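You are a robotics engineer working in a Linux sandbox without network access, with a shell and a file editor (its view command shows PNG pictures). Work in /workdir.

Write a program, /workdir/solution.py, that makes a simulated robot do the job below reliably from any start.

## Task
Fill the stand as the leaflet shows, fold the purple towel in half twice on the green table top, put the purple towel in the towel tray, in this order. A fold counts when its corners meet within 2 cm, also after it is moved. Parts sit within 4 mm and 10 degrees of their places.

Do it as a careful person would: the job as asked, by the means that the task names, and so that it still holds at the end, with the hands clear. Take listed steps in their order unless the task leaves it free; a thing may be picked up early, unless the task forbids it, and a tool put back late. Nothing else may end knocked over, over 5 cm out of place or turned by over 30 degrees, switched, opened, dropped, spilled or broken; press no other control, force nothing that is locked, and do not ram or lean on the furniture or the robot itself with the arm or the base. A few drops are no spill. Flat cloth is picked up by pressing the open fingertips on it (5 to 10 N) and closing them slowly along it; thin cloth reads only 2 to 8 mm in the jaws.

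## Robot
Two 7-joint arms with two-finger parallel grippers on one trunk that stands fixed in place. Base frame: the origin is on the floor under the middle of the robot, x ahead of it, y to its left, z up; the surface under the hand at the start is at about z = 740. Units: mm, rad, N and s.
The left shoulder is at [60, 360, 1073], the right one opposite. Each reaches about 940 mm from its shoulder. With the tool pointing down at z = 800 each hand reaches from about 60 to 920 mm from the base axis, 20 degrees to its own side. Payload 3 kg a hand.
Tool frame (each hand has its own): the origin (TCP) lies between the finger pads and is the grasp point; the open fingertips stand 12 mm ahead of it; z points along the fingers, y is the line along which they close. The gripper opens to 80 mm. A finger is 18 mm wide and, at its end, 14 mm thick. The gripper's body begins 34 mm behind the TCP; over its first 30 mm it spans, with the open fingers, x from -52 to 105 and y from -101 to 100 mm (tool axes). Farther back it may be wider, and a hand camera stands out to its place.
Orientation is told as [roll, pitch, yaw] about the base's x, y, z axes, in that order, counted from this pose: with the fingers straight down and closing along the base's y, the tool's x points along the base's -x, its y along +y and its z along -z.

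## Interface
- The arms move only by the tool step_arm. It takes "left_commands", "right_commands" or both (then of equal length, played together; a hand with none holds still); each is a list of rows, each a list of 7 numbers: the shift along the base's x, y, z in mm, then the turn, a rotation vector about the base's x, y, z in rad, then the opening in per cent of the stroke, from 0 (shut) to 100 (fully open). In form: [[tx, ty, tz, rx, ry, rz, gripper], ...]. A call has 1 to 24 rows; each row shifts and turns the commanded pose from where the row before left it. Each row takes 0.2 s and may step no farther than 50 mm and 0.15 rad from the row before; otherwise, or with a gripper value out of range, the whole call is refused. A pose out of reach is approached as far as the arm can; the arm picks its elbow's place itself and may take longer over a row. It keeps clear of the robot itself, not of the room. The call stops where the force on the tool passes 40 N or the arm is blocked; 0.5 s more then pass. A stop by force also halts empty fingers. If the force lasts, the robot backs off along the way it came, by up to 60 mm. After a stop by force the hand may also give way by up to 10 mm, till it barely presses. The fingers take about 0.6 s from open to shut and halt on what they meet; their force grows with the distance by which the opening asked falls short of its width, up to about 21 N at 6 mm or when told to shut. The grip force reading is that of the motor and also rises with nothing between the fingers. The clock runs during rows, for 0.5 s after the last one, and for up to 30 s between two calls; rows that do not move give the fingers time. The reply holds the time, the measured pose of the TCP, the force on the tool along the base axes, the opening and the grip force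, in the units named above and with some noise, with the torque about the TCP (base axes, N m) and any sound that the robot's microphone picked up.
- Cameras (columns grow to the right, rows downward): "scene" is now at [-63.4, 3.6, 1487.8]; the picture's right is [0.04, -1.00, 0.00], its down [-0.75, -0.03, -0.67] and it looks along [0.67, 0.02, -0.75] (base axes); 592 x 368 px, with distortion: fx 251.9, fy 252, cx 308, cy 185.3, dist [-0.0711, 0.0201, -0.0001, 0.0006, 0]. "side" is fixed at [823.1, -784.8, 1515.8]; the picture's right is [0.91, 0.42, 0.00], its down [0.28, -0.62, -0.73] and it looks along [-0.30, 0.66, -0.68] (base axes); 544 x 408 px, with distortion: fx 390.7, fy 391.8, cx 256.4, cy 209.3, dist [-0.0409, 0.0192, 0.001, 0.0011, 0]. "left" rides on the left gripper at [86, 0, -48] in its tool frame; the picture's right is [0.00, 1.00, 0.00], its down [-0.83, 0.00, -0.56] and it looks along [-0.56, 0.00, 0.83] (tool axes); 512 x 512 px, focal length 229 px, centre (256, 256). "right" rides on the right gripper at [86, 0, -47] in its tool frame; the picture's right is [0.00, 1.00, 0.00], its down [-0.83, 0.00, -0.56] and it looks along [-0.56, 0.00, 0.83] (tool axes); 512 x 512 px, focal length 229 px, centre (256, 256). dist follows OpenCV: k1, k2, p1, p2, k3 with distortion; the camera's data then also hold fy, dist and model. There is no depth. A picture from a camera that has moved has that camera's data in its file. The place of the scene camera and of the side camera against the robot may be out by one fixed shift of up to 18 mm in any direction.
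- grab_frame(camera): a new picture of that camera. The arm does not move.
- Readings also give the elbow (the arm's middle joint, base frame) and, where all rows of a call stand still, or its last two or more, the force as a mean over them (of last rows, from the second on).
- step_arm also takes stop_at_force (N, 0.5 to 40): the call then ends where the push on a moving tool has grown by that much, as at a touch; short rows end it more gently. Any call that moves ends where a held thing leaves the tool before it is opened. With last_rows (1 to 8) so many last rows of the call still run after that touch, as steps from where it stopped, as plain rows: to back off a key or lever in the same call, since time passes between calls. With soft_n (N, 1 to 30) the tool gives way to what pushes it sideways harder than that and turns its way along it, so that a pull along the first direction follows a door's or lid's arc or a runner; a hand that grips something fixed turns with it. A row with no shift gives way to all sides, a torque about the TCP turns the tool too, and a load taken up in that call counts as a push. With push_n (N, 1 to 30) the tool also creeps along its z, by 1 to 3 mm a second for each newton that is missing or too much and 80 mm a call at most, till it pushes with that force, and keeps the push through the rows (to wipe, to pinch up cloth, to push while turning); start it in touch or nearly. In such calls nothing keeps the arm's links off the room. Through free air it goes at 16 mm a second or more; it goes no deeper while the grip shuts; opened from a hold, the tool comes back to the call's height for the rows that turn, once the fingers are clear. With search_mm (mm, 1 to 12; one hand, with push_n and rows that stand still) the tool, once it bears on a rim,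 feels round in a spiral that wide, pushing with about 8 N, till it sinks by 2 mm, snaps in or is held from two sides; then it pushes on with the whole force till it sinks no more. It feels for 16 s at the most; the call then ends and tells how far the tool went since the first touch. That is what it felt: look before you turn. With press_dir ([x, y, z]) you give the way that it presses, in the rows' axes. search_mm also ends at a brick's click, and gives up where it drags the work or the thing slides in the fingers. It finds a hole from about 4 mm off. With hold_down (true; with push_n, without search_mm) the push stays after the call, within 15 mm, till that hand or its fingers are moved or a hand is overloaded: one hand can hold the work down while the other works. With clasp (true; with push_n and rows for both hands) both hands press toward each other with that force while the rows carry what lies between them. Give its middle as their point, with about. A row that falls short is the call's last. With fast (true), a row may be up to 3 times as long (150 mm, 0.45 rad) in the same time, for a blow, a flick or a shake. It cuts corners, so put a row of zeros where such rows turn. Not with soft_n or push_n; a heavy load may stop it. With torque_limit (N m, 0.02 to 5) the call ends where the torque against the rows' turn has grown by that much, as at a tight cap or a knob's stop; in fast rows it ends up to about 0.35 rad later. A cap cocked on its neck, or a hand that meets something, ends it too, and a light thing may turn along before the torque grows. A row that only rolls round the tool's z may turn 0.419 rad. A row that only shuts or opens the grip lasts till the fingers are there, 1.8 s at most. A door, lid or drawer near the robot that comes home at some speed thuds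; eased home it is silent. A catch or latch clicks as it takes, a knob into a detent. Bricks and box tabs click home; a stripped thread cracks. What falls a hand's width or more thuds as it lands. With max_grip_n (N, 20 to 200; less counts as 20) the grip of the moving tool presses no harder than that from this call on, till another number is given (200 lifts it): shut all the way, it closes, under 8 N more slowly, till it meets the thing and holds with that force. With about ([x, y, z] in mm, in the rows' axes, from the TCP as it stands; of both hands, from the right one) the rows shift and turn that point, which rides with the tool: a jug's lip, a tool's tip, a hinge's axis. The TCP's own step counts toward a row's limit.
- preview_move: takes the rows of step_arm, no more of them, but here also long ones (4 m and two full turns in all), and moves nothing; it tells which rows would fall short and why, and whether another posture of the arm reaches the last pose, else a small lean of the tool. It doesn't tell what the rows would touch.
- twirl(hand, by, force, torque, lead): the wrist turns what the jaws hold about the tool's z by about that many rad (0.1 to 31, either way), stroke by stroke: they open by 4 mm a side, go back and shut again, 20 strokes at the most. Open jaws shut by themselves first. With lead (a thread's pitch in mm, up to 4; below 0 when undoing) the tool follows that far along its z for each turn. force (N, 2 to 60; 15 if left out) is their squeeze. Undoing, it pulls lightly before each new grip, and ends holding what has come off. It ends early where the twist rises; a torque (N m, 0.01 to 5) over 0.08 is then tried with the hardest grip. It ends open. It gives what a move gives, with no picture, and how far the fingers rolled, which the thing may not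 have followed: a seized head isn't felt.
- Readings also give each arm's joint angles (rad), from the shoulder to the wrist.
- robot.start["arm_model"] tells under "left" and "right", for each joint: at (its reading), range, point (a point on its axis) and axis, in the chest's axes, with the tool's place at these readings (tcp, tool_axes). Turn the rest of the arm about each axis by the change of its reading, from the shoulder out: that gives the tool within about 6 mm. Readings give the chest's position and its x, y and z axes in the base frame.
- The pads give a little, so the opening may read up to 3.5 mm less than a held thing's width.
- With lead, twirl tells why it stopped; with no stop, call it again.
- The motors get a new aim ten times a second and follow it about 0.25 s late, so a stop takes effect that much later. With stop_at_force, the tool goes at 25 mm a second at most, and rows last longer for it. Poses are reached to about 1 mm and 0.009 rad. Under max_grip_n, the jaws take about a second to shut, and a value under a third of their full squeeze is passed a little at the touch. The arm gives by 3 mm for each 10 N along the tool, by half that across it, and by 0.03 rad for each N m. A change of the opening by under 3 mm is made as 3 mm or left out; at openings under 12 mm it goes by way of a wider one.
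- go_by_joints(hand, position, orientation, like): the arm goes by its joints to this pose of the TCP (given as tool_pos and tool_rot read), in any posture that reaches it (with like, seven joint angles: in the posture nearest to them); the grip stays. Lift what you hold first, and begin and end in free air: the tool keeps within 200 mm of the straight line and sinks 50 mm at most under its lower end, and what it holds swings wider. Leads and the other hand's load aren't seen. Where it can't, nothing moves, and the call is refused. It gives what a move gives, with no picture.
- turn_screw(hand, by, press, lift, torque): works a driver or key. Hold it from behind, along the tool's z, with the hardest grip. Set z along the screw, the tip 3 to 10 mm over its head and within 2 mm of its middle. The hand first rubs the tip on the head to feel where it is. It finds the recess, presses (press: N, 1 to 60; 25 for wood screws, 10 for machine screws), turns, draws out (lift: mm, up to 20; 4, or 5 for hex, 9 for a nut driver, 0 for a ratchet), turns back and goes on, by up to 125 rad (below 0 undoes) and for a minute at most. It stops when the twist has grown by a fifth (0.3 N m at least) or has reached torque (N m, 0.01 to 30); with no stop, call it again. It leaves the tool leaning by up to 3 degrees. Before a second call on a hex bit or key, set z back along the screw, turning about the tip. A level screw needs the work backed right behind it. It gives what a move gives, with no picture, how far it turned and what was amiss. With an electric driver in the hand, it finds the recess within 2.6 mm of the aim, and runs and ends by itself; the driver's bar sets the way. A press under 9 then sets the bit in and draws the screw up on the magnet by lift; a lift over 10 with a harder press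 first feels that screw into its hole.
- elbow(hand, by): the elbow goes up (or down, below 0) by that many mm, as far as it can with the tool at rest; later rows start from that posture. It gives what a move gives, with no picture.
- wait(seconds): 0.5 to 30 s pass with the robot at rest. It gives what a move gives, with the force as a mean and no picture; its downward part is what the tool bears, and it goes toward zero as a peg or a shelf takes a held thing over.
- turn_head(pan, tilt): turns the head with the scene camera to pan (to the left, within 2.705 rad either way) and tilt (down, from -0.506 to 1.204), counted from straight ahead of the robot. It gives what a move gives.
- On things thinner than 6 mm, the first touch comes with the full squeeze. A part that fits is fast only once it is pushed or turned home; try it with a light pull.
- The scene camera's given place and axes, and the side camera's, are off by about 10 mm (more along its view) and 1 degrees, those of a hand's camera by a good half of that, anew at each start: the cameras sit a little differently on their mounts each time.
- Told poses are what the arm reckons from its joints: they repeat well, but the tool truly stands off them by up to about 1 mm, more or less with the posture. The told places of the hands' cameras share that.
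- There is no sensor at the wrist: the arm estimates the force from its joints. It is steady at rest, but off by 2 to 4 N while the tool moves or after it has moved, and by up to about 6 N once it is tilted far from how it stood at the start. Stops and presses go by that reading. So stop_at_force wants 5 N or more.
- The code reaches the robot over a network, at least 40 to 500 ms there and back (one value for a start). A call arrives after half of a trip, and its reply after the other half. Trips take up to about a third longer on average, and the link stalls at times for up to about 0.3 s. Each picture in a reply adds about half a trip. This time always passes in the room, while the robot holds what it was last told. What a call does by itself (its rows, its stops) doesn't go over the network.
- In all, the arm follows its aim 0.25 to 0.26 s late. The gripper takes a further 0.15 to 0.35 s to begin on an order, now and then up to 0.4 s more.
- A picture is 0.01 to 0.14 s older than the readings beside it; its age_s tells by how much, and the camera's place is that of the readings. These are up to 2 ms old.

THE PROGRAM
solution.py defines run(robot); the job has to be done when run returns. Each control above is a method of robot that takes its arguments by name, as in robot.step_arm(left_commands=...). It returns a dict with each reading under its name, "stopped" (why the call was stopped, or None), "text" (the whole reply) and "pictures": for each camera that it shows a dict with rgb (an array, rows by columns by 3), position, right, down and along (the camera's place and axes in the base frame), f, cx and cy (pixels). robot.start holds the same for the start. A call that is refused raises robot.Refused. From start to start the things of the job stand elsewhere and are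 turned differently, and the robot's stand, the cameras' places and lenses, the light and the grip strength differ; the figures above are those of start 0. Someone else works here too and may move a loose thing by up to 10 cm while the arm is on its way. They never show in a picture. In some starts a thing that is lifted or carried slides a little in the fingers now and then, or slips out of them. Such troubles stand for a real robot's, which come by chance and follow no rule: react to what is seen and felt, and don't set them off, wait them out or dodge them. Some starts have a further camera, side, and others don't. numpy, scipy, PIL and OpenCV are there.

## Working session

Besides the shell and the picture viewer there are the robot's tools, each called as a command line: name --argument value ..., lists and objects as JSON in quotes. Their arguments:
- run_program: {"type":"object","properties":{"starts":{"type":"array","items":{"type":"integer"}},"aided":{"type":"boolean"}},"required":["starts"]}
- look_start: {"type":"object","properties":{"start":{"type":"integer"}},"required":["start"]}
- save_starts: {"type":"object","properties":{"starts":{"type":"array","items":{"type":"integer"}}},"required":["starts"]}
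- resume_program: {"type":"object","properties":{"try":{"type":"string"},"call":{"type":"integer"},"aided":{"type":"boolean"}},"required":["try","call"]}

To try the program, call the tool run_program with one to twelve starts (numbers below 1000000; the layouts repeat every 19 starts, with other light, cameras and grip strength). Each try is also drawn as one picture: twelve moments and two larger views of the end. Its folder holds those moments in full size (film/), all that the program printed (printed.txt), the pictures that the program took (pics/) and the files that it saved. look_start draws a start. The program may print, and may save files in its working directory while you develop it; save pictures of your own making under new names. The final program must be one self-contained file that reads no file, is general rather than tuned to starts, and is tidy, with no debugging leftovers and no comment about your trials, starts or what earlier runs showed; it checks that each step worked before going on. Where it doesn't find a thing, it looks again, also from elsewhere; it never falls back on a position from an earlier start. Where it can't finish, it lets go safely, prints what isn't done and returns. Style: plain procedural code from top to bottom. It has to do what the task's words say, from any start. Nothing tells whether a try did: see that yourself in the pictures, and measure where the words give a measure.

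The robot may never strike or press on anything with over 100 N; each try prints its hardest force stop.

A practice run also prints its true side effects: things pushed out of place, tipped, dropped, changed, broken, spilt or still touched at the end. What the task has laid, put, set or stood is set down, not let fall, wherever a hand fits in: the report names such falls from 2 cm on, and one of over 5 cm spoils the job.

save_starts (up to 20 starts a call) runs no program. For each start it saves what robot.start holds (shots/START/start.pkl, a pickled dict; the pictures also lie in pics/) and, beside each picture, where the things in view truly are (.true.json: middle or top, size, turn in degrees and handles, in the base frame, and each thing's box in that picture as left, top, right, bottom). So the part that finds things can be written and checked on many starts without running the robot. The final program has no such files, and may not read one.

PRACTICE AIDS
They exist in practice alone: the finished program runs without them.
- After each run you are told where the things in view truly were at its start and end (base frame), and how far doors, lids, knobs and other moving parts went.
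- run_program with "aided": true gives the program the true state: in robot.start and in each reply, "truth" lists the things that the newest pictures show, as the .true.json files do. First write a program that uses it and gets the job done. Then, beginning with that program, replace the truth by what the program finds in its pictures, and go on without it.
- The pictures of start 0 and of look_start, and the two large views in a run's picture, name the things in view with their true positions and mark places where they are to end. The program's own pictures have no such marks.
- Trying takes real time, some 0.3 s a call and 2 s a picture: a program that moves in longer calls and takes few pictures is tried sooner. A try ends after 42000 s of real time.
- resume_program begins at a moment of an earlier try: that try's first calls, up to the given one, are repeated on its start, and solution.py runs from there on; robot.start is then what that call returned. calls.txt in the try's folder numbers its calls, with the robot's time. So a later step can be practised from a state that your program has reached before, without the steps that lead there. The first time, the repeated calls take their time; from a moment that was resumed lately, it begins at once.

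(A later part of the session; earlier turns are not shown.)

```bash
cd /workdir && wc -l src/*.py && cat build.sh && cat src/p1_move.py
```

```text
  100 src/dev.py
   23 src/exp.py
  220 src/p1_move.py
  363 src/p2_see.py
  472 src/p3_stand.py
  434 src/p4_spread.py
  206 src/p5_fold.py
   24 src/p9_run.py
   14 src/state.py
 1856 total
#!/bin/sh
cd /workdir; cat src/p[0-9]*.py "$@" > solution.py; python3 -c "import ast;ast.parse(open('solution.py').read())" && python3 -c "import solution" && wc -l solution.py
"""Fill the guest stand, fold the purple towel twice and lay it in the towel tray.

Lengths are in mm and angles in rad, in the robot's base frame. A tool pose is
[x, y, z, yaw, pitch, roll]; the place of a thing on the table is [x, y, yaw].
"""
from itertools import permutations, product
from types import SimpleNamespace

import cv2
import numpy as np
from scipy.ndimage import binary_dilation, binary_fill_holes, gaussian_filter1d, map_coordinates, minimum_filter1d
from scipy.optimize import least_squares
from scipy.spatial.transform import Rotation

TABLE = 740.0
HANDS = ("left", "right")
SIDE = {"left": 1, "right": -1}
OTHER = {"left": "right", "right": "left"}
TOOL_DOWN = np.diag([-1.0, 1.0, -1.0])
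CAMERA_IN_TOOL = np.array([86.0, 0.0, -48.0])
STROKE = 80.0
TRAVEL = TABLE + 135


class Unfinished(Exception):
    """A step could not be done."""


# ---------------------------------------------------------------- geometry

def unit(vector):
    return vector / max(np.linalg.norm(vector), 1e-9)


def heading(angle):
    return np.array([np.cos(angle), np.sin(angle)])


def bearing(vector):
    return float(np.arctan2(vector[1], vector[0]))


def near_angle(angle, reference, period=2 * np.pi):
    """The angle, shifted by whole periods to lie nearest to the reference."""
    return reference + (angle - reference + period / 2) % period - period / 2


def turned(points, yaw):
    """Points (2-D or 3-D) turned about the vertical."""
    points = np.array(points, float)
    cos, sin = np.cos(yaw), np.sin(yaw)
    points[..., :2] = points[..., :2] @ np.array([[cos, sin], [-sin, cos]])
    return points


def placed(points, place):
    """Points of a thing's own frame, in the base frame when it stands at the place."""
    points = turned(points, place[2])
    points[..., :2] += place[:2]
    return points


def at_height(points, z):
    points = np.asarray(points, float)
    return np.concatenate([points, np.full(points.shape[:-1] + (1,), z)], axis=-1)


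def lattice(*axes):
    return np.stack(np.meshgrid(*axes, indexing="ij"), axis=-1).reshape(-1, len(axes)).astype(float)


def pose_at(xy, z, yaw, pitch=0.0, roll=0.0):
    return np.array([xy[0], xy[1], z, yaw, pitch, roll], float)


def raised(pose, by):
    return pose + np.array([0, 0, by, 0, 0, 0])


def shifted(pose, by):
    return pose + np.r_[by, 0, 0, 0, 0]


def at_level(pose, z):
    return raised(pose, z - pose[2])


def tool_axes(pose):
    return Rotation.from_euler("xyz", pose[[5, 4, 3]]).as_matrix() @ TOOL_DOWN


# ---------------------------------------------------------------- the arms

def shoulder(hand):
    return np.array([60.0, 360.0 * SIDE[hand], 1073.0])


def middle_yaw(hand, xy):
    """The tool's yaw with the last joint in the middle of its range."""
    return bearing(xy[:2] - shoulder(hand)[:2]) - SIDE[hand] * np.pi / 4


def wrist_yaw(hand, xy, yaw):
    return near_angle(yaw, middle_yaw(hand, xy))


def reach_margin(hand, pose):
    """How far the wrist is from being stretched out or folded up; below 0 is out of reach."""
    along = tool_axes(pose)[:, 2]
    back = shoulder(hand) - (pose[:3] - 207 * along)
    distance = np.hypot(back @ along, np.linalg.norm(back - (back @ along) * along) - 88)
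    return min(712 - distance, distance - 215)


def tool_pose(bot, hand):
    roll, pitch, yaw = bot.reply[hand + "_tool_rot"]
    last_joint = bot.reply[hand + "_joint angles"][6]
    position = np.array(bot.reply[hand + "_tool_pos"], float)
    expected = middle_yaw(hand, position) + SIDE[hand] * (last_joint + np.pi / 4)
    return np.r_[position, near_angle(yaw, expected), pitch, roll]


def finger_gap(bot, hand):
    return bot.reply[hand + "_finger_gap"]


def rows_along(start, poses, openings):
    """The rows of step_arm that lead from the start through the poses."""
    rows = []
    for pose, opening in zip(poses, openings):
        turn = Rotation.from_matrix(tool_axes(pose) @ tool_axes(start).T).as_rotvec()
        rows.append([float(v) for v in (*(pose[:3] - start[:3]), *turn, 100 * opening / STROKE)])
        start = pose
    return rows


def send(bot, rows, **options):
    """Play each hand's rows; tells whether all of them ran."""
    count = len(next(iter(rows.values())))
    for hand in rows:
        bot.opening[hand] = rows[hand][-1][6] * STROKE / 100
    for first in range(0, count, 24):
        commands = {hand + "_commands": rows[hand][first:first + 24] for hand in rows}
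        bot.reply = bot.robot.step_arm(**commands, **options)
        if bot.reply["stopped"] or "out of reach" in bot.reply["text"]:
            return False
    return True


def move(bot, ways, step=45.0, opening=None, **options):
    """Lead each hand in `ways` through its pose or poses, starting and ending gently."""
    ways = {hand: np.vstack([tool_pose(bot, hand), way]) for hand, way in ways.items()}
    legs = np.max([np.maximum(np.linalg.norm(np.diff(way[:, :3], axis=0), axis=1) / step,
                              np.linalg.norm(np.diff(way[:, 3:], axis=0), axis=1) / 0.125)
                   for way in ways.values()], axis=0)
    marks = np.r_[0, np.cumsum(legs + 1e-6)]
    if marks[-1] > 2.1:
        speeds = np.r_[0.35, 0.7, np.ones(int(np.ceil(marks[-1] - 2.1))), 0.7, 0.35]
    else:
        speeds = np.ones(int(np.ceil(marks[-1])))
    times = np.cumsum(speeds) / speeds.sum() * marks[-1]
    rows = {}
    for hand, way in ways.items():
        poses = np.array([np.interp(times, marks, column) for column in way.T]).T
        gap = bot.opening[hand] if opening is None else opening
        rows[hand] = rows_along(way[0], poses, [gap] * len(poses))
    return send(bot, rows, **options)


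def set_fingers(bot, hands, openings, shift=(0.0, 0.0), **options):
    """Give the fingers these openings row by row, while the hands shift by so much in each."""
    rows = [[*map(float, shift), 0.0, 0.0, 0.0, 0.0, 100 * float(opening) / STROKE] for opening in openings]
    return send(bot, {hand: rows for hand in hands}, **options)


def arrived(bot, hand, pose, within=4.0):
    now = tool_pose(bot, hand)
    return np.linalg.norm(now[:3] - pose[:3]) < within and np.abs(now[3:] - pose[3:]).max() < 0.05


def can_follow(bot, ways):
    """Asks the robot whether the hands can go through their poses from where they are."""
    commands = {}
    for hand, way in ways.items():
        way = np.vstack([tool_pose(bot, hand), way])
        poses = [a + (b - a) * share for a, b in zip(way, way[1:]) for share in (0.34, 0.67, 1.0)]
        commands[hand + "_commands"] = rows_along(way[0], poses, [bot.opening[hand]] * len(poses))
    try:
        return "fall short" not in bot.robot.preview_move(**commands)["text"]
    except bot.robot.Refused:
        return False


def rest_pose(hand):
    return pose_at((360, 540 * SIDE[hand]), 1090, 0.0)


def travel(bot, goals, level=TRAVEL, opening=None):
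    """Take empty hands up, across and down to their goals; a hand in the other's way goes first."""
    for hand in goals if len(goals) == 2 else ():
        if SIDE[hand] * (tool_pose(bot, hand)[1] - goals[OTHER[hand]][1]) < 200:
            travel(bot, {hand: at_level(goals[hand], max(goals[hand][2], level))}, level, opening)
    ways = {}
    for hand, goal in goals.items():
        now = tool_pose(bot, hand)
        ways[hand] = [at_level(now, max(now[2], level)), at_level(goal, max(goal[2], level)), goal]
    move(bot, ways, opening=opening)
    for hand, goal in goals.items():
        if not arrived(bot, hand, goal):
            move(bot, {hand: ways[hand][1:]})
    return all(arrived(bot, hand, goal) for hand, goal in goals.items())


def park(bot, hands):
    """Take empty hands out of the way."""
    goals = {hand: rest_pose(hand) for hand in hands if not arrived(bot, hand, rest_pose(hand))}
    if goals:
        travel(bot, goals)
```

```bash
cd /workdir && cat src/p5_fold.py src/p9_run.py src/exp.py
```

```text
# ---------------------------------------------------------------- folding the towel

SKEW = 0.35
HEM_GAP = 50.0
PACKET_GAP = 70.0


def folds_shown(towel):
    """How often the towel lies folded in half with its layers even; 0 for any other shape."""
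    for folds, size in ((1, STRIP), (2, PACKET)):
        if np.all(np.abs(towel.size - size) < (9, 14)) and raggedness(towel) < 19:
            return folds
    return 0


def loose_sides(scene, towel):
    """The ways from the folded towel's middle to its open long side and to the end where its hems meet."""
    axes = heading(towel.place[2] + np.array([0, np.pi / 2])).T
    return axes * np.sign(axes @ scene.loose_corner)[:, None]


def layered_way(end, forward, hang, drag, roll, last_roll):
    """A way that lays hanging layers down; the hand's roll toward the rear sets how they are staggered."""
    way = drape_way(end, forward, hang, drag)
    way[:, 5] = roll_toward(end, -forward) * np.array([roll] * 4 + [last_roll])
    way[0, 2] += 8
    return way


def way_forward(ways):
    way = next(iter(ways.values()))
    return unit(way[-1, :2] - way[0, :2])


def lay_fits(ways, points, gap):
    """Whether the hands keep clear of the points along their ways and as they open at the end."""
    opened = {hand: shifted(way[-1], (gap / 2 - 4) * way_forward(ways)) for hand, way in ways.items()}
    return hands_fit(opened, points, 3, gap + 8) and ways_fit(ways, points, 5, 20)


def choose_lay(bot, scene, options, gap):
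    """The first pair of picks and ways that the hands can follow clear of other things, or None."""
    points = obstacles(scene)
    for picks, ways in options:
        if lay_fits(ways, points, gap):
            park(bot, set(HANDS) - set(ways))
            if can_follow(bot, {hand: [picks[hand], at_level(picks[hand], way[0, 2]), *way] for hand, way in ways.items()}):
                return picks, ways
    return None


def lay_layers(bot, scene, ways, gap, draw_back):
    """Lift what the hands hold until it hangs free, lay it down along the ways and let go; tells whether they did."""
    lifts = {hand: [at_level(tool_pose(bot, hand), way[0, 2] + 10), way[0]] for hand, way in ways.items()}
    if not (set(ways) <= set(holding(bot)) and move(bot, lifts, step=25)):
        return False
    scene.towel = np.array([at_height((way[2, :2] + way[-1, :2]) / 2, TABLE) for way in ways.values()])
    upright = {hand: np.r_[way[-1, :5], 0] for hand, way in ways.items()}
    laid = move(bot, {hand: way[1:] for hand, way in ways.items()}, step=20) or move(bot, upright, step=20)
    if laid:
        release(bot, ways, way_forward(ways), gap, draw_back)
    return laid


def strip_ways(mat, lead, span, roll):
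    """Ways that lay the towel, hanging from its middle line, on the mat with that line forward (lead 1) or backward."""
    return {hand: layered_way(end, lead * heading(mat[2]), 128, 55, roll, roll)
            for hand, end in edge_poses(mat, 53 * lead, span, TABLE + 40).items()}


def flip_way(own_end, other_end, open_side):
    """The pose to pinch one end of the strip, and then the way over to its other end."""
    along, half = unit(other_end - own_end), np.linalg.norm(other_end - own_end) / 2
    middle, yaw = (own_end + other_end) / 2 + 12 * open_side, near_angle(bearing(along) - np.pi / 2, 0.0, np.pi)
    way = [pose_at(middle - (half + 5 - HEM_GAP / 2) * along, TABLE + 18, yaw)]
    ahead = roll_toward(way[0], along)
    way[0][5] = 0.12 * ahead
    for angle in np.radians([12, 30, 60, 90, 120, 145, 162, 174]):
        radius = (half + 5 - HEM_GAP) * (1 - 0.1 * np.sin(angle) ** 2 - 0.05 * abs(np.sin(2 * angle)))
        height = 10 + radius * np.sin(angle)
        roll = np.clip(np.pi / 2 - angle, *np.array([-1, 1]) * min(0.5, height / 75))
        spot = middle - radius * np.cos(angle) * along + (3 * along + 4 * open_side) * angle / np.pi
        tips = pose_at(spot, TABLE + height, yaw, 0.0, roll * ahead)
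        way.append(tips - np.r_[12 * tool_axes(tips)[:, 2], 0, 0, 0])
    return np.array(way)


def flip_fits(hand, way, points, room):
    opened = shifted(way[-1], 26 * way_forward({hand: way}))
    return hands_fit({hand: opened}, points, room, 68) and ways_fit({hand: way[:-1]}, points, room, HEM_GAP)


def packet_poses(hems, open_side, hem_side, points):
    """Poses of the right hand across the folded towel's hems, with the outer finger on the table beyond them."""
    spot, yaw = hems + 15 * open_side - (PACKET_GAP / 2 - 5) * hem_side, bearing(hem_side) - np.pi / 2
    poses = [pose_at(spot, TABLE + 24, wrist_yaw("right", spot, yaw + turn), 0.0, roll)
             for turn, roll in ((0.0, -0.2), (np.pi, 0.2))]
    return [pose for pose in sorted(poses, key=lambda pose: abs(pose[3])) if hands_fit({"right": pose}, points, 4, PACKET_GAP)]


def flipping_hand(mat, points):
    """The hand that can fold a strip that lies about on the mat, so that it can be taken up then; or None."""
    for hand in HANDS[::-1]:
        along = -SIDE[hand] * heading(mat[2] + np.pi / 2)
        if all(flip_fits(hand, flip_way(mat[:2] - half * along, mat[:2] + half * along, side), points, 6)
               and packet_poses(mat[:2] + (half + 4) * along, side, along, points)
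               for half in (STRIP[1] / 2 + 14, STRIP[1] / 2) for side in np.outer([-1.5, 1.5], heading(mat[2]))):
            return hand
    return None


def fold_lengthwise(bot, scene, towel):
    """Lift the towel by the middles of its short hems, so that its halves hang side by side, and lay it down.

    The hands pinch a little toward the half that will lie on top, and askew. That shifts this half toward the end
    that will stay on the table. Both make up for its shorter way round the inside of the bends.
    """
    hems = hem_poses(scene, towel)
    span = np.linalg.norm(hems["left"][:2] - hems["right"][:2]) + 2
    mat = choose_mat(scene, *STRIP, STRIP[1], lambda mat, points: (
        lay_fits(strip_ways(mat, -1, span, 0.45), points, PINCH_GAP) and flipping_hand(mat, points)))
    scene.flipper = flipping_hand(mat, obstacles(scene))
    offset = np.r_[3.5 * heading(towel.place[2]), 0, SIDE[scene.flipper] * SKEW, 0, 0]
    options = (({hand: pose - lead * offset for hand, pose in hems.items()}, strip_ways(mat, lead, span, roll))
               for roll in (0.45, 0.2) for lead in (-1, 1))
    plan = choose_lay(bot, scene, options, PINCH_GAP)
    if plan:
        pinch(bot, plan[0], FOLD_GAP)
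        lay_layers(bot, scene, plan[1], PINCH_GAP, 25)
        scene.loose_corner = -way_forward(plan[1])
    return bool(plan)


def fold_crosswise(bot, scene, strip):
    """Pinch up one end of the strip and lay it over onto the other."""
    hand, open_side = scene.flipper, loose_sides(scene, strip)[0]
    own_end, other_end = rectangle_corners(strip).mean(axis=1)[::-SIDE[hand]]
    way, along = flip_way(own_end, other_end, open_side), unit(other_end - own_end)
    if not flip_fits(hand, way, obstacles(scene), 1):
        return False
    park(bot, [OTHER[hand]])
    pinch(bot, {hand: way[0]}, HEM_GAP, along)
    if holding(bot) and move(bot, {hand: way[1:-1]}, step=22) and move(bot, {hand: way[-1]}, step=12):
        release(bot, [hand], along, 60, draw_back=0)
    scene.loose_corner, scene.towel = open_side + along, at_height([other_end - 110 * along], TABLE)
    return True


# ---------------------------------------------------------------- putting the towel in the tray

def tray_options(scene, picks, open_side, hem_side):
    """Picks, and ways that lay the towel along the tray, hems forward; cramped ways come last."""
    along = heading(near_angle(scene.tray.place[2] + np.pi / 2, 0.0, np.pi))
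    for most_shift, last_roll, pick, forward in product((1, 45), (0.3, 0.15, -0.1), picks, (along, -along)):
        turn = bearing(forward) - bearing(hem_side)
        spot = scene.tray.place[:2] + 68 * forward + 15 * turned(open_side, turn)
        end = pose_at(spot, TRAY_FLOOR + 48, wrist_yaw("right", spot, pick[3] + turn))
        way = layered_way(end, forward, 191, 35, -0.3, last_roll)
        shift = within_reach("right", way[0]) - way[0]
        if np.linalg.norm(shift) < most_shift:
            way[:2] += shift
            yield {"right": pick}, {"right": way}


def carry_to_tray(bot, scene, packet):
    """Take all four layers at the hems, look whether the tray is still in its place and lay them in it."""
    sides = open_side, hem_side = loose_sides(scene, packet)
    picks = packet_poses(packet.place[:2] + packet.size[1] / 2 * hem_side, *sides, obstacles(scene))
    plan = choose_lay(bot, scene, tray_options(scene, picks, *sides), 60)
    if not plan:
        return False
    pinch(bot, plan[0], PACKET_GAP, -hem_side)
    if finger_gap(bot, "right") < 9.5:
        release(bot, ["right"], hem_side, PACKET_GAP - 8, draw_back=0)
        return True
    now, start = tool_pose(bot, "right"), plan[1]["right"][0]
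    hanging = pose_at(now[:2] - 95 * hem_side, start[2] + 20, now[3])
    over_tray = pose_at(start[:2], hanging[2], start[3])
    if move(bot, {"right": [raised(now, 47), hanging, over_tray]}, step=24):
        planned_for = scene.tray.place
        follow_furnishings(scene, [look(bot, "right")])
        if scene.tray.place is not planned_for:
            plan = choose_lay(bot, scene, tray_options(scene, [over_tray], *turned(sides, start[3] - now[3])), 60)
        if plan and lay_layers(bot, scene, plan[1], 60, 0):
            scene.loose_corner = turned(scene.loose_corner, plan[1]["right"][0, 3] - now[3])
    return True


def lies_in_tray(scene, towel):
    return inside(towel.outline, scene.tray.place, 110, 150).all()


def fold_and_stow(bot, scene):
    """Take the next step with the towel and look at it, until it lies folded twice in the tray."""
    folds = 0
    for _ in range(24):
        towel = towel if folds else spread_towel(bot, scene)
        tried = (fold_lengthwise, fold_crosswise, carry_to_tray)[folds](bot, scene, towel)
        give_up_hold(bot)
        towel = see_towel(bot, scene, TABLE + (7, 12, 16)[folds])
        folds = min(folds_shown(towel), folds + 1) if tried else 0
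        if folds == 2 and lies_in_tray(scene, towel):
            return
    raise Unfinished("the towel does not lie folded in the tray")
# ---------------------------------------------------------------- the job

def begin(robot):
    bot = SimpleNamespace(robot=robot, reply=robot.start, opening={hand: STROKE for hand in HANDS},
                          table_tone={}, mount_error={hand: np.zeros(6) for hand in HANDS})
    scene = SimpleNamespace(table=None, stand=STAND, tray=TRAY, leaflet=LEAFLET, parts=leaflet_parts(),
                            towel=np.zeros((0, 3)), loose_corner=np.zeros(2), flipper=None)
    for part in scene.parts:
        part.place, part.stance, part.seated, part.lift = None, part.stances[0], False, 0.0
    return bot, scene


def run(robot):
    bot, scene = begin(robot)
    steps = [(look_round, "finding the things"), (fill_stand, "filling the stand"),
             (fold_and_stow, "folding the towel and putting it in the tray"), (fill_stand, "a last look at the stand")]
    try:
        while steps:
            steps[0][0](bot, scene)
            steps.pop(0)
    except (Unfinished, robot.Refused) as trouble:
        print(f"Stopped: {trouble}. Not done: {'; '.join(name for _, name in steps)}.")
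        give_up_hold(bot)
    park(bot, HANDS)

_CAP = 1120
def corner_shots(bot, scene, towel):
    open_side, hem_side = loose_sides(scene, towel); intray = lies_in_tray(scene, towel)
    corner = at_height(towel.place[:2] + (towel.size[0] / 2 - 4) * open_side + (towel.size[1] / 2 - 4) * hem_side, TABLE + 12 + 4 * intray)
    points = np.vstack([obstacles(scene), at_height(towel.cloth[::20], TABLE + 32)])
    park(bot, ['left']); diag = unit(open_side + hem_side)
    for tag, out, pitch, dist, down in (('top', diag, 0.1, 170, 0.0), ('hem', hem_side, -0.35, 150, 0.03), ('diag', diag, -0.35, 150, 0.03), ('side', open_side, -0.35, 150, 0.03)):
        tries = [viewpoint(corner, wrist_yaw('right', corner, bearing(-out) + turn), p, dist, -np.tan(turn) * 0.85, down + (p - pitch)) for p in (pitch, pitch + 0.25) for turn in (0, 0.5, -0.5)]
        pose = next((p for p in tries if can_take('right', p) and clearance(p, STROKE, points) > 10), None)
        if pose is not None and travel(bot, {'right': pose}, opening=STROKE):
            look(bot, 'right'); _D['pics'][-1].update(tag=tag, corner=corner, sides=np.array([open_side, hem_side]), intray=intray, rect=(towel.place, towel.size))
        else: log('   no shot', tag)
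    t = _D['truth'].get('towel tray'); log('   TRAY', t and (t.get('centre'), t.get('yaw')))
_see = see_towel
def see_towel(bot, scene, z=TABLE + 4):
    towel = _see(bot, scene, z)
    if z >= TABLE + 12 and np.all(np.abs(towel.size - PACKET) < 25): corner_shots(bot, scene, towel)
    return towel
_fas = fold_and_stow
def fold_and_stow(bot, scene):
    _fas(bot, scene); log('DONE ONCE')
    if _D['t'] < 680: _fas(bot, scene); log('DONE TWICE')
```

```bash
cd /workdir && cat src/p2_see.py
```

```text
# ---------------------------------------------------------------- pictures

# A pixel's tone is log(red / green), log(blue / green) and log(green), counted from the table's.
GREEN, WHITE, WOOD, PINK, PURPLE, ORANGE, YELLOW, BLUE, GREY = (1 << bit for bit in range(9))
PALETTE = {GREEN: (0.0, 0.0), WHITE: (0.17, 0.07), WOOD: (0.38, -0.30), PINK: (0.45, 0.15),
           PURPLE: (0.45, 0.48), ORANGE: (0.74, -0.64), YELLOW: (0.29, -0.90), BLUE: (-0.32, 0.48)}
ANY = 511
# Mixes of red, green and blue that grow across an edge.
BRIGHTER, DARKER, LESS_RED, LESS_PALE = (0.6, 0.4, 0.0), (-0.7, -0.3, 0.0), (-1.0, 1.0, 0.0), (0.0, -0.5, -0.5)


def table_tone(bot, view, tone):
    """The table's tone in this view. A camera's first view tells it by the greenest pixels ahead of the robot."""
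    if view.hand not in bot.table_tone:
        ahead = tone[inside(table_points(view), np.array([650, 0, 0]), 230, 550) & (tone[..., 2] > 3.8)]
        bot.table_tone[view.hand] = np.median(ahead[ahead[:, 0] < np.percentile(ahead[:, 0], 50)], axis=0)
    sparse, found = tone[::4, ::4].reshape(-1, 3), bot.table_tone[view.hand]
    for _ in range(2):
        alike = sparse[np.all(np.abs(sparse - found) < (0.08, 0.1, 1.0), axis=1)]
        found = np.median(alike, axis=0) if len(alike) > 600 else found
    return found


def read_picture(bot, hand, picture):
    rgb = cv2.GaussianBlur(np.asarray(picture["rgb"], np.float32), (0, 0), 0.7)
    pose, half_gap = tool_pose(bot, hand), finger_gap(bot, hand) / 2
    own_outline = np.array([(12, half_gap, 15), (-10, half_gap - 3, 12), (25, 0, -34)]) @ tool_axes(pose).T + pose[:3]
    view = SimpleNamespace(hand=hand, rgb=rgb, own_outline=own_outline, focal=float(picture["f"]),
                           centre=np.array([picture["cx"], picture["cy"]], float) - 0.5,
                           told_origin=np.array(picture["position"], float),
                           told_axes=np.array([picture[k] for k in ("right", "down", "along")], float))
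    correct_view(view, bot.mount_error[hand])
    red, green, blue = np.log(rgb + 6).transpose(2, 0, 1)
    tone = np.dstack([red - green, blue - green, green])
    view.tone = tone - table_tone(bot, view, tone)
    distances = [(view.tone[..., 0] - a) ** 2 + (view.tone[..., 1] - b) ** 2 for a, b in PALETTE.values()]
    view.colour = np.array(list(PALETTE), np.uint16)[np.argmin(distances, axis=0)]
    view.colour[(view.colour == WHITE) & (view.tone[..., 2] < -0.35)] = GREY
    return view


def correct_view(view, error):
    """Apply the mount error of the camera: a shift in mm and a turn in mrad, in its own axes."""
    view.origin = view.told_origin + error[:3] @ view.told_axes
    view.axes = Rotation.from_rotvec(error[3:] / 1000).as_matrix() @ view.told_axes
    return view


def look(bot, hand):
    return read_picture(bot, hand, bot.robot.grab_frame(camera=hand)["pictures"][hand])


def project(view, points):
    local = (points - view.origin) @ view.axes.T
    return view.focal * local[..., :2] / np.maximum(local[..., 2:], 1e-3) + view.centre


def in_sight(view, pixels):
    """Which pixels lie in the picture, clear of the hand's own fingers and body."""
    fingertip, pad, body = project(view, view.own_outline)
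    aside = np.abs(pixels[..., 0] - view.centre[0])
    last_row = np.where(aside < pad[0] - view.centre[0] - abs(body[0] - view.centre[0]),
                        min(body[1], 2 * view.centre[1] - 1), fingertip[1] - 4)
    return (aside < view.centre[0] - 1) & (pixels[..., 1] >= 1) & (pixels[..., 1] <= last_row)


def colours_at(view, points):
    """The colour seen toward each point; 0 where the point is not in sight."""
    pixels = project(view, points)
    seen = in_sight(view, pixels)
    index = np.where(seen[..., None], pixels + 0.5, 0).astype(int)
    return view.colour[index[..., 1], index[..., 0]] * seen


def sample(view, layer, points):
    """A layer of the view toward the points; not a number where they are out of sight."""
    pixels = project(view, points)
    values = map_coordinates(layer, [pixels[..., 1], pixels[..., 0]], order=1, mode="nearest")
    return np.where(in_sight(view, pixels), values, np.nan)


def table_points(view, z=TABLE):
    """For each pixel, the x and y at which its ray comes down to this height."""
    rows, columns = np.indices(view.rgb.shape[:2])
    rays = at_height((np.dstack([columns, rows]) - view.centre) / view.focal, 1.0) @ view.axes
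    return view.origin[:2] + rays[..., :2] * (z - view.origin[2]) / np.minimum(rays[..., 2:], -1e-3)


def viewpoint(target, yaw, pitch, distance, right=0.0, down=-0.2):
    """The tool pose whose camera has the target at this distance and place in the picture."""
    pose = pose_at((0, 0), 0, yaw, pitch)
    ray = unit(np.array([-0.56 - 0.83 * down, right, 0.83 - 0.56 * down]))
    pose[:3] = target - tool_axes(pose) @ (CAMERA_IN_TOOL + distance * ray)
    return pose


# ---------------------------------------------------------------- shapes of the things

def circle(radius, z, count, centre=(0, 0)):
    """Points of a level circle and their outward normals."""
    normals = at_height(heading(np.arange(count) * 2 * np.pi / count).T, 0)
    return at_height(centre, TABLE + z) + radius * normals, normals


def rectangle(x0, x1, y0, y1, z, count, sides=range(4)):
    """Points on the sides of a level rectangle and their outward normals."""
    corners = np.array([(x1, y0), (x1, y1), (x0, y1), (x0, y0), (x1, y0)], float)
    shares = np.linspace(0.12, 0.88, count)[:, None]
    points = [corners[i] + shares * (corners[i + 1] - corners[i]) for i in sides]
    normals = [np.tile(heading(i * np.pi / 2), (count, 1)) for i in sides]
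    return at_height(np.vstack(points), TABLE + z), at_height(np.vstack(normals), 0)


def facing_up(points):
    points = np.atleast_2d(np.array(points, float))
    return points, np.tile([0.0, 0.0, 1.0], (len(points), 1))


def surface(patches, turns=0.0):
    """A thing's look: points, normals and the colours they may show, and the turns to try."""
    return SimpleNamespace(points=np.vstack([p for (p, _), _ in patches]),
                           normals=np.vstack([n for (_, n), _ in patches]),
                           colours=np.concatenate([[c] * len(p) for (p, _), c in patches]).astype(np.uint16),
                           turns=np.atleast_1d(turns))


def outline(inner=(), outer=()):
    """A thing's edges: points, normals and the mix that grows outward across each.

    An outer edge counts only where the wall under it is hidden.
    """
    pieces = [*inner, *outer]
    points = np.vstack([p for (p, _), _ in pieces])
    return SimpleNamespace(points=points, normals=np.vstack([n for (_, n), _ in pieces]),
                           mixes=np.vstack([[mix] * len(p) for (p, _), mix in pieces]),
                           inner=np.arange(len(points)) < sum(len(p) for (p, _), _ in inner))


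def column(radius, height):
    """Points all over an upright cylinder."""
    return np.vstack([circle(radius, z, int(radius) + 4)[0] for z in np.arange(height, 0, -14)])


ALL_ROUND = np.arange(-np.pi, np.pi, np.pi / 24)
HALF_ROUND = ALL_ROUND[12:36]
STAND_TOP = TABLE + 22
STAND_FLOOR = TABLE + 6
BEAKER_HOLE = (0.0, 63.5)
BOTTLE_HOLES = {ORANGE: (-43.0, -6.5), BLUE: (0.0, -6.5), YELLOW: (43.0, -6.5)}
SOAP_DISH = (0.0, -65.3)

STAND = SimpleNamespace(
    name="stand",
    look=surface([(facing_up(lattice([0, -56, -28, 28, 56], [22, 30], [STAND_TOP])), WOOD),
                  (facing_up(lattice([-56, -38, 38, 56], [50, 70, 90], [STAND_TOP])), WOOD),
                  (facing_up(lattice([-56, -20, 20, 56], [-55, -72, -90], [STAND_FLOOR])), WOOD | PINK),
                  (facing_up(circle(5, 17, 8, BOTTLE_HOLES[BLUE])[0]), BLUE | GREY | WHITE),
                  (facing_up(rectangle(-76, 76, -109, 109, 12, 7)[0]), ANY - WOOD)], ALL_ROUND),
    edges=outline(inner=[(circle(25.7, 22, 36, BEAKER_HOLE), BRIGHTER),
                         *((circle(14.4, 22, 20, hole), BRIGHTER) for hole in BOTTLE_HOLES.values()),
                         (rectangle(-34.4, 34.4, -88.8, -41.7, 14, 8), BRIGHTER)],
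                  outer=[(rectangle(-64, 64, -34, 97.5, 22, 16, range(3)), LESS_RED)]),
    hull=np.vstack([lattice(np.linspace(-64, 64, 12), np.linspace(-34, 98, 12), [STAND_TOP]),
                    rectangle(-38, 38, -92, -38, 14, 9)[0], rectangle(-64, 64, -98, -34, 6, 12)[0]]))

TRAY_FLOOR = TABLE + 4
TRAY = SimpleNamespace(
    name="tray",
    look=surface([(facing_up(lattice([0, -60, 60], [0, -100, 100], [TRAY_FLOOR])), WHITE | GREY | PURPLE),
                  (facing_up(rectangle(-100, 100, -140, 140, 15, 8)[0]), WHITE | GREY),
                  (facing_up(rectangle(-122, 122, -162, 162, 15, 8)[0]), GREEN | PURPLE)], HALF_ROUND),
    edges=outline(outer=[(rectangle(-110, 110, -150, 150, 25, 30), DARKER)]),
    hull=np.vstack([rectangle(-110, 110, -150, 150, 25, 20)[0], lattice([-108, 108], [-148, 148], [TABLE + 25])]))


def on_leaflet(across, up):
    """Points of the leaning leaflet, from the middle of its lower edge."""
    spots = lattice(across, up)
    return np.c_[0.47 * spots[:, 1], spots[:, 0], TABLE + 0.88 * spots[:, 1]]


LEAFLET = SimpleNamespace(
    name="leaflet",
    look=surface([(facing_up(on_leaflet(np.linspace(-200, 200, 20), [7])), WHITE),
                  (facing_up(on_leaflet([-202, 202], [20, 40, 70, 100, 140, 180, 230, 280])), WHITE),
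                  (facing_up(lattice([-8], np.linspace(-200, 200, 20), [TABLE])), GREEN),
                  (facing_up(lattice([0, 5, 10], [-220, 220], [TABLE])), GREEN)], np.linspace(-0.5, 0.5, 11)),
    hull=np.vstack([on_leaflet(np.linspace(-212, 212, 29), np.linspace(0, 302, 21)),
                    lattice(np.linspace(0, 195, 14), [-212, 212], [TABLE + 5])]))


def make_stance(look, edges, hull, grip_height, holds, tipping=None, tight_holds=()):
    """One way in which a part can rest.

    A hold is the hand's turn against the part, its offset and the width between the fingers. Tipping turns
    the part toward its first stance: the hand's lean before and after, and its height then.
    """
    return SimpleNamespace(look=look, edges=edges, hull=hull, height=hull[:, 2].max() - TABLE, grip_height=grip_height,
                           holds=holds, tipping=tipping, tight_holds=tight_holds)


def round_part(name, hint, upright, lying, edges, hull, width, grip_height, seat):
    """A part that stands on a round foot. When it lies, its top points along its x."""
    height, radius = hull[:, 2].max() - TABLE, width / 2
    laid_hull = np.c_[hull[:, 2] - TABLE - height / 2, hull[:, 1], TABLE + radius - hull[:, 0]]
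    return SimpleNamespace(name=name, hint=hint, seat=seat, stances=[
        make_stance(upright, edges, hull, grip_height, [(0.0, 0.0, width)]),
        make_stance(lying, None, laid_hull, radius + 3.5,
                    [(np.pi, height / 2 - grip_height, width), *((turn, 0.0, width) for turn in (0.0, np.pi))],
                    (-0.35, np.pi / 2 - 0.35, grip_height), [(turn, 0.0, height) for turn in (np.pi / 2, -np.pi / 2)])])


def bottle(name, colour):
    cap = np.vstack([[0, 0, TABLE + 76], circle(5.5, 76, 8)[0]])
    hint = surface([(facing_up(circle(10, z, 6)[0]), colour) for z in (6, 13, 52)])
    upright = surface([(facing_up(cap), WHITE), (facing_up(circle(12, 56, 12)[0]), colour),
                       (circle(13.3, 8, 12), colour), (circle(13.3, 34, 8), WHITE | GREY),
                       (facing_up(circle(17, 76, 8)[0]), ANY - WHITE)])
    lying = surface([(facing_up(lattice([-6, 4, -14, 28, 35], [0, -5, 5], [TABLE + 23])), WHITE | GREY),
                     (facing_up(lattice([-35, -28, -22, 14, 18], [0, -8, 8], [TABLE + 24])), colour),
                     (facing_up(rectangle(-43, 43, -18, 18, 13, 4)[0]), ANY - colour - WHITE)], ALL_ROUND)
    return round_part(name, hint, upright, lying, outline(outer=[(circle(9, 76, 28), LESS_PALE)]),
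                      np.vstack([column(13.5, 60), circle(9, 76, 12)[0]]), 27.0, 50.0, BOTTLE_HOLES[colour])


def beaker():
    hint = surface([(facing_up(circle(radius, 35, 10)[0]), WHITE | GREY) for radius in (14, 21)])
    upright = surface([(facing_up(circle(24.2, 75, 20)[0]), WHITE), (facing_up(circle(9, 75, 8)[0]), GREY | GREEN),
                       (facing_up(circle(15, 75, 8)[0]), GREY | WHITE), (circle(25, 40, 8), WHITE | GREY),
                       (facing_up(circle(33, 75, 16)[0]), GREEN | GREY | PURPLE | WOOD)])
    lying = surface([(facing_up(lattice([0, -17, 17, -34, 34], [0, -15, 15], [TABLE + 46])), WHITE),
                     (facing_up(rectangle(-42, 42, -30, 30, 35, 5)[0]), GREEN | PURPLE | WOOD)], HALF_ROUND)
    edges = outline(inner=[(circle(22.8, 75, 36), BRIGHTER)], outer=[(circle(26.2, 75, 36), DARKER)])
    return round_part("beaker", hint, upright, lying, edges, column(25.7, 75), 51.0, 56.0, BEAKER_HOLE)


def soap_stance(length, width, height, tipping=None):
    x, y = length / 2, width / 2
    look = surface([(facing_up(lattice([0, 5 - x, x - 5], [0, 5 - y, y - 5], [TABLE + height])), PINK),
                    (facing_up(rectangle(4 - x, x - 4, 4 - y, y - 4, height, 4)[0]), PINK),
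                    (facing_up(rectangle(-x - 7, x + 7, -y - 7, y + 7, height - 11, 4)[0]), ANY - PINK)], HALF_ROUND)
    holds = [(turn, offset, length) for offset in (0.0, -7.0) for turn in (np.pi / 2, -np.pi / 2)]
    return make_stance(look, outline(outer=[(rectangle(-x, x, -y, y, height - 4, 12), LESS_RED)]),
                       lattice(np.linspace(-x, x, 7), np.linspace(-y, y, 5), [TABLE + height]), max(23.0, height - 14),
                       holds + [(0.0, 0.0, width), (np.pi, 0.0, width)], tipping)


def soap():
    return SimpleNamespace(name="soap", hint=surface([(facing_up(circle(14, 20, 12)[0]), PINK)]), seat=SOAP_DISH,
                           stances=[soap_stance(64, 42, 22), soap_stance(64, 22, 42, (-0.25, 0.8, 23.0))])


def leaflet_parts():
    """The parts, in the order of the leaflet's steps."""
    return [beaker(), bottle("shampoo", ORANGE), bottle("bath foam", BLUE), bottle("lotion", YELLOW), soap()]


# ---------------------------------------------------------------- finding things

def likeness(views, shape, spots, yaw, lift=0.0):
    """For each spot, the share of the shape's points in sight that show their colour there."""
    normals = turned(shape.normals, yaw)
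    points = turned(shape.points, yaw)[None] + at_height(spots, lift)[:, None]
    hits, seen = np.zeros(len(spots)), np.zeros(len(spots))
    for view in views:
        colours = colours_at(view, points)
        colours[np.einsum("spk,pk->sp", view.origin - points, normals) <= 0] = 0
        hits += np.count_nonzero(colours & shape.colours, axis=1)
        seen += np.count_nonzero(colours, axis=1)
    return hits / np.maximum(seen, 0.6 * len(shape.points))


def find(views, shape, spots, spacing, lift=0.0):
    """The place among the spots where the shape fits the views best, and its likeness."""
    if len(shape.turns) > 1:
        middles = at_height(spots, shape.points[0, 2] + lift)
        spots = spots[np.any([colours_at(view, middles) > GREEN for view in views], axis=0)]
    if not len(spots):
        return np.zeros(3), 0.0
    scores = np.array([likeness(views, shape, spots, yaw, lift) for yaw in shape.turns])
    turn, spot = np.unravel_index(scores.argmax(), scores.shape)
    steps = np.linspace(-1.5, 1.5, 9)
    turns = shape.turns[turn] + (steps * 0.09 if len(shape.turns) > 1 else np.zeros(1))
    spots = spots[spot] + lattice(steps * spacing, steps * spacing)
    scores = np.array([likeness(views, shape, spots, yaw, lift) for yaw in turns])
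    turn, spot = np.nonzero(scores >= scores.max() - 0.02)
    return np.r_[spots[spot].mean(axis=0), turns[turn].mean()], scores.max()


def spots_round(xy, reach, spacing):
    steps = np.arange(-reach, reach + 1, spacing)
    return np.asarray(xy[:2]) + lattice(steps, steps)


def trace_edges(view, edges, place, reach, lift=0.0):
    """Where the edges show in the view: which were found, their pixels and normals there."""
    points = placed(edges.points, place) + [0, 0, lift]
    normals = turned(edges.normals, place[2])
    pixels = project(view, points)
    along = project(view, points + np.cross(normals, [0, 0, 1])) - pixels
    across = along[:, ::-1] * [-1, 1] / np.linalg.norm(along, axis=1, keepdims=True)
    across *= np.sign(np.sum((project(view, points + normals) - pixels) * across, axis=1, keepdims=True))
    offsets = np.arange(-reach - 1, reach + 1.01, 0.5)
    probes = pixels[:, None] + across[:, None] * offsets[:, None]
    values = sum(map_coordinates(view.rgb[..., k], [probes[..., 1], probes[..., 0]], order=1, mode="nearest")
                 * edges.mixes[:, k:k + 1] for k in range(3))
    slope = values[:, 2:] - values[:, :-2]
    peak = np.argmax(slope[:, 1:-1], axis=1) + 1
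    before, best, after = (slope[np.arange(len(peak)), peak + k] for k in (-1, 0, 1))
    shift = offsets[peak + 1] + np.clip((before - after) / np.minimum(before - 2 * best + after, -1e-6), -2, 2) / 4
    wall_hidden = np.sum((view.origin - points) * normals, axis=1) < 0
    found = (best > 3) & in_sight(view, pixels) & (edges.inner | wall_hidden)
    return found, (pixels + across * shift[:, None])[found], across[found]


def edge_errors(view, edges, place, lift, traced):
    found, pixels, across = traced
    return np.sum((project(view, placed(edges.points[found], place) + [0, 0, lift]) - pixels) * across, axis=1)


def fit_edges(view, edges, place, lift=0.0, loose_height=False):
    """The place refined on the edges in the view, the height shift, and the share of edges that agree."""
    guess = np.r_[place, lift]
    stiffness = np.array([0.01, 0.01, 0.5, 0.02 if loose_height else 100.0])
    for reach in (9, 6, 3, 2):
        traced = trace_edges(view, edges, guess[:3], reach, guess[3])
        if traced[0].sum() < 12:
            return place, lift, 0.0
        start = np.r_[guess[:3], lift]
        guess = least_squares(lambda v: np.r_[edge_errors(view, edges, v[:3], v[3], traced), (v - start) * stiffness],
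                              guess, loss="cauchy", f_scale=reach / 5, x_scale=[1, 1, 0.01, 1]).x
    agree = np.abs(edge_errors(view, edges, guess[:3], guess[3], traced)) < 0.85
    return guess[:3], guess[3], agree.sum() / len(edges.points)


def calibrate(bot, views, thing):
    """Find how a hand's camera truly sits, from its views of a thing; tells whether that worked."""
    def errors(values):
        misses = [edge_errors(correct_view(view, values[4:]), thing.edges, values[:3], values[3], edges)
                  for view, edges in traced]
        return np.concatenate(misses + [values[4:] * (0.06, 0.06, 0.02, 0.03, 0.03, 0.03), values[3:4]])

    values = np.r_[thing.place, np.zeros(7)]
    for lifts, reach in (((0, -10, 10, -20, 20), 32), ((0,), 8)):
        traced = []
        for view in views:
            rough = [(*find([view], thing.look, spots_round(values, reach, 8), 6, lift), lift) for lift in lifts]
            place, _, lift = max(rough, key=lambda found: found[1])
            place, lift, agree = fit_edges(view, thing.edges, place, lift, loose_height=True)
            place[2] = near_angle(place[2], thing.place[2], np.pi)
            if agree > 0.3:
                traced.append((view, trace_edges(view, thing.edges, place, 2, lift)))
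        if len(traced) < 4:
            return False
        values = least_squares(errors, values, loss="soft_l1", f_scale=0.5).x
        values = least_squares(errors, values, loss="cauchy", f_scale=0.4).x
        views = [correct_view(view, values[4:]) for view in views]
    if np.median(np.abs(errors(values))) > 0.35:
        return False
    thing.place, bot.mount_error[views[0].hand] = values[:3], values[4:]
    return True
```

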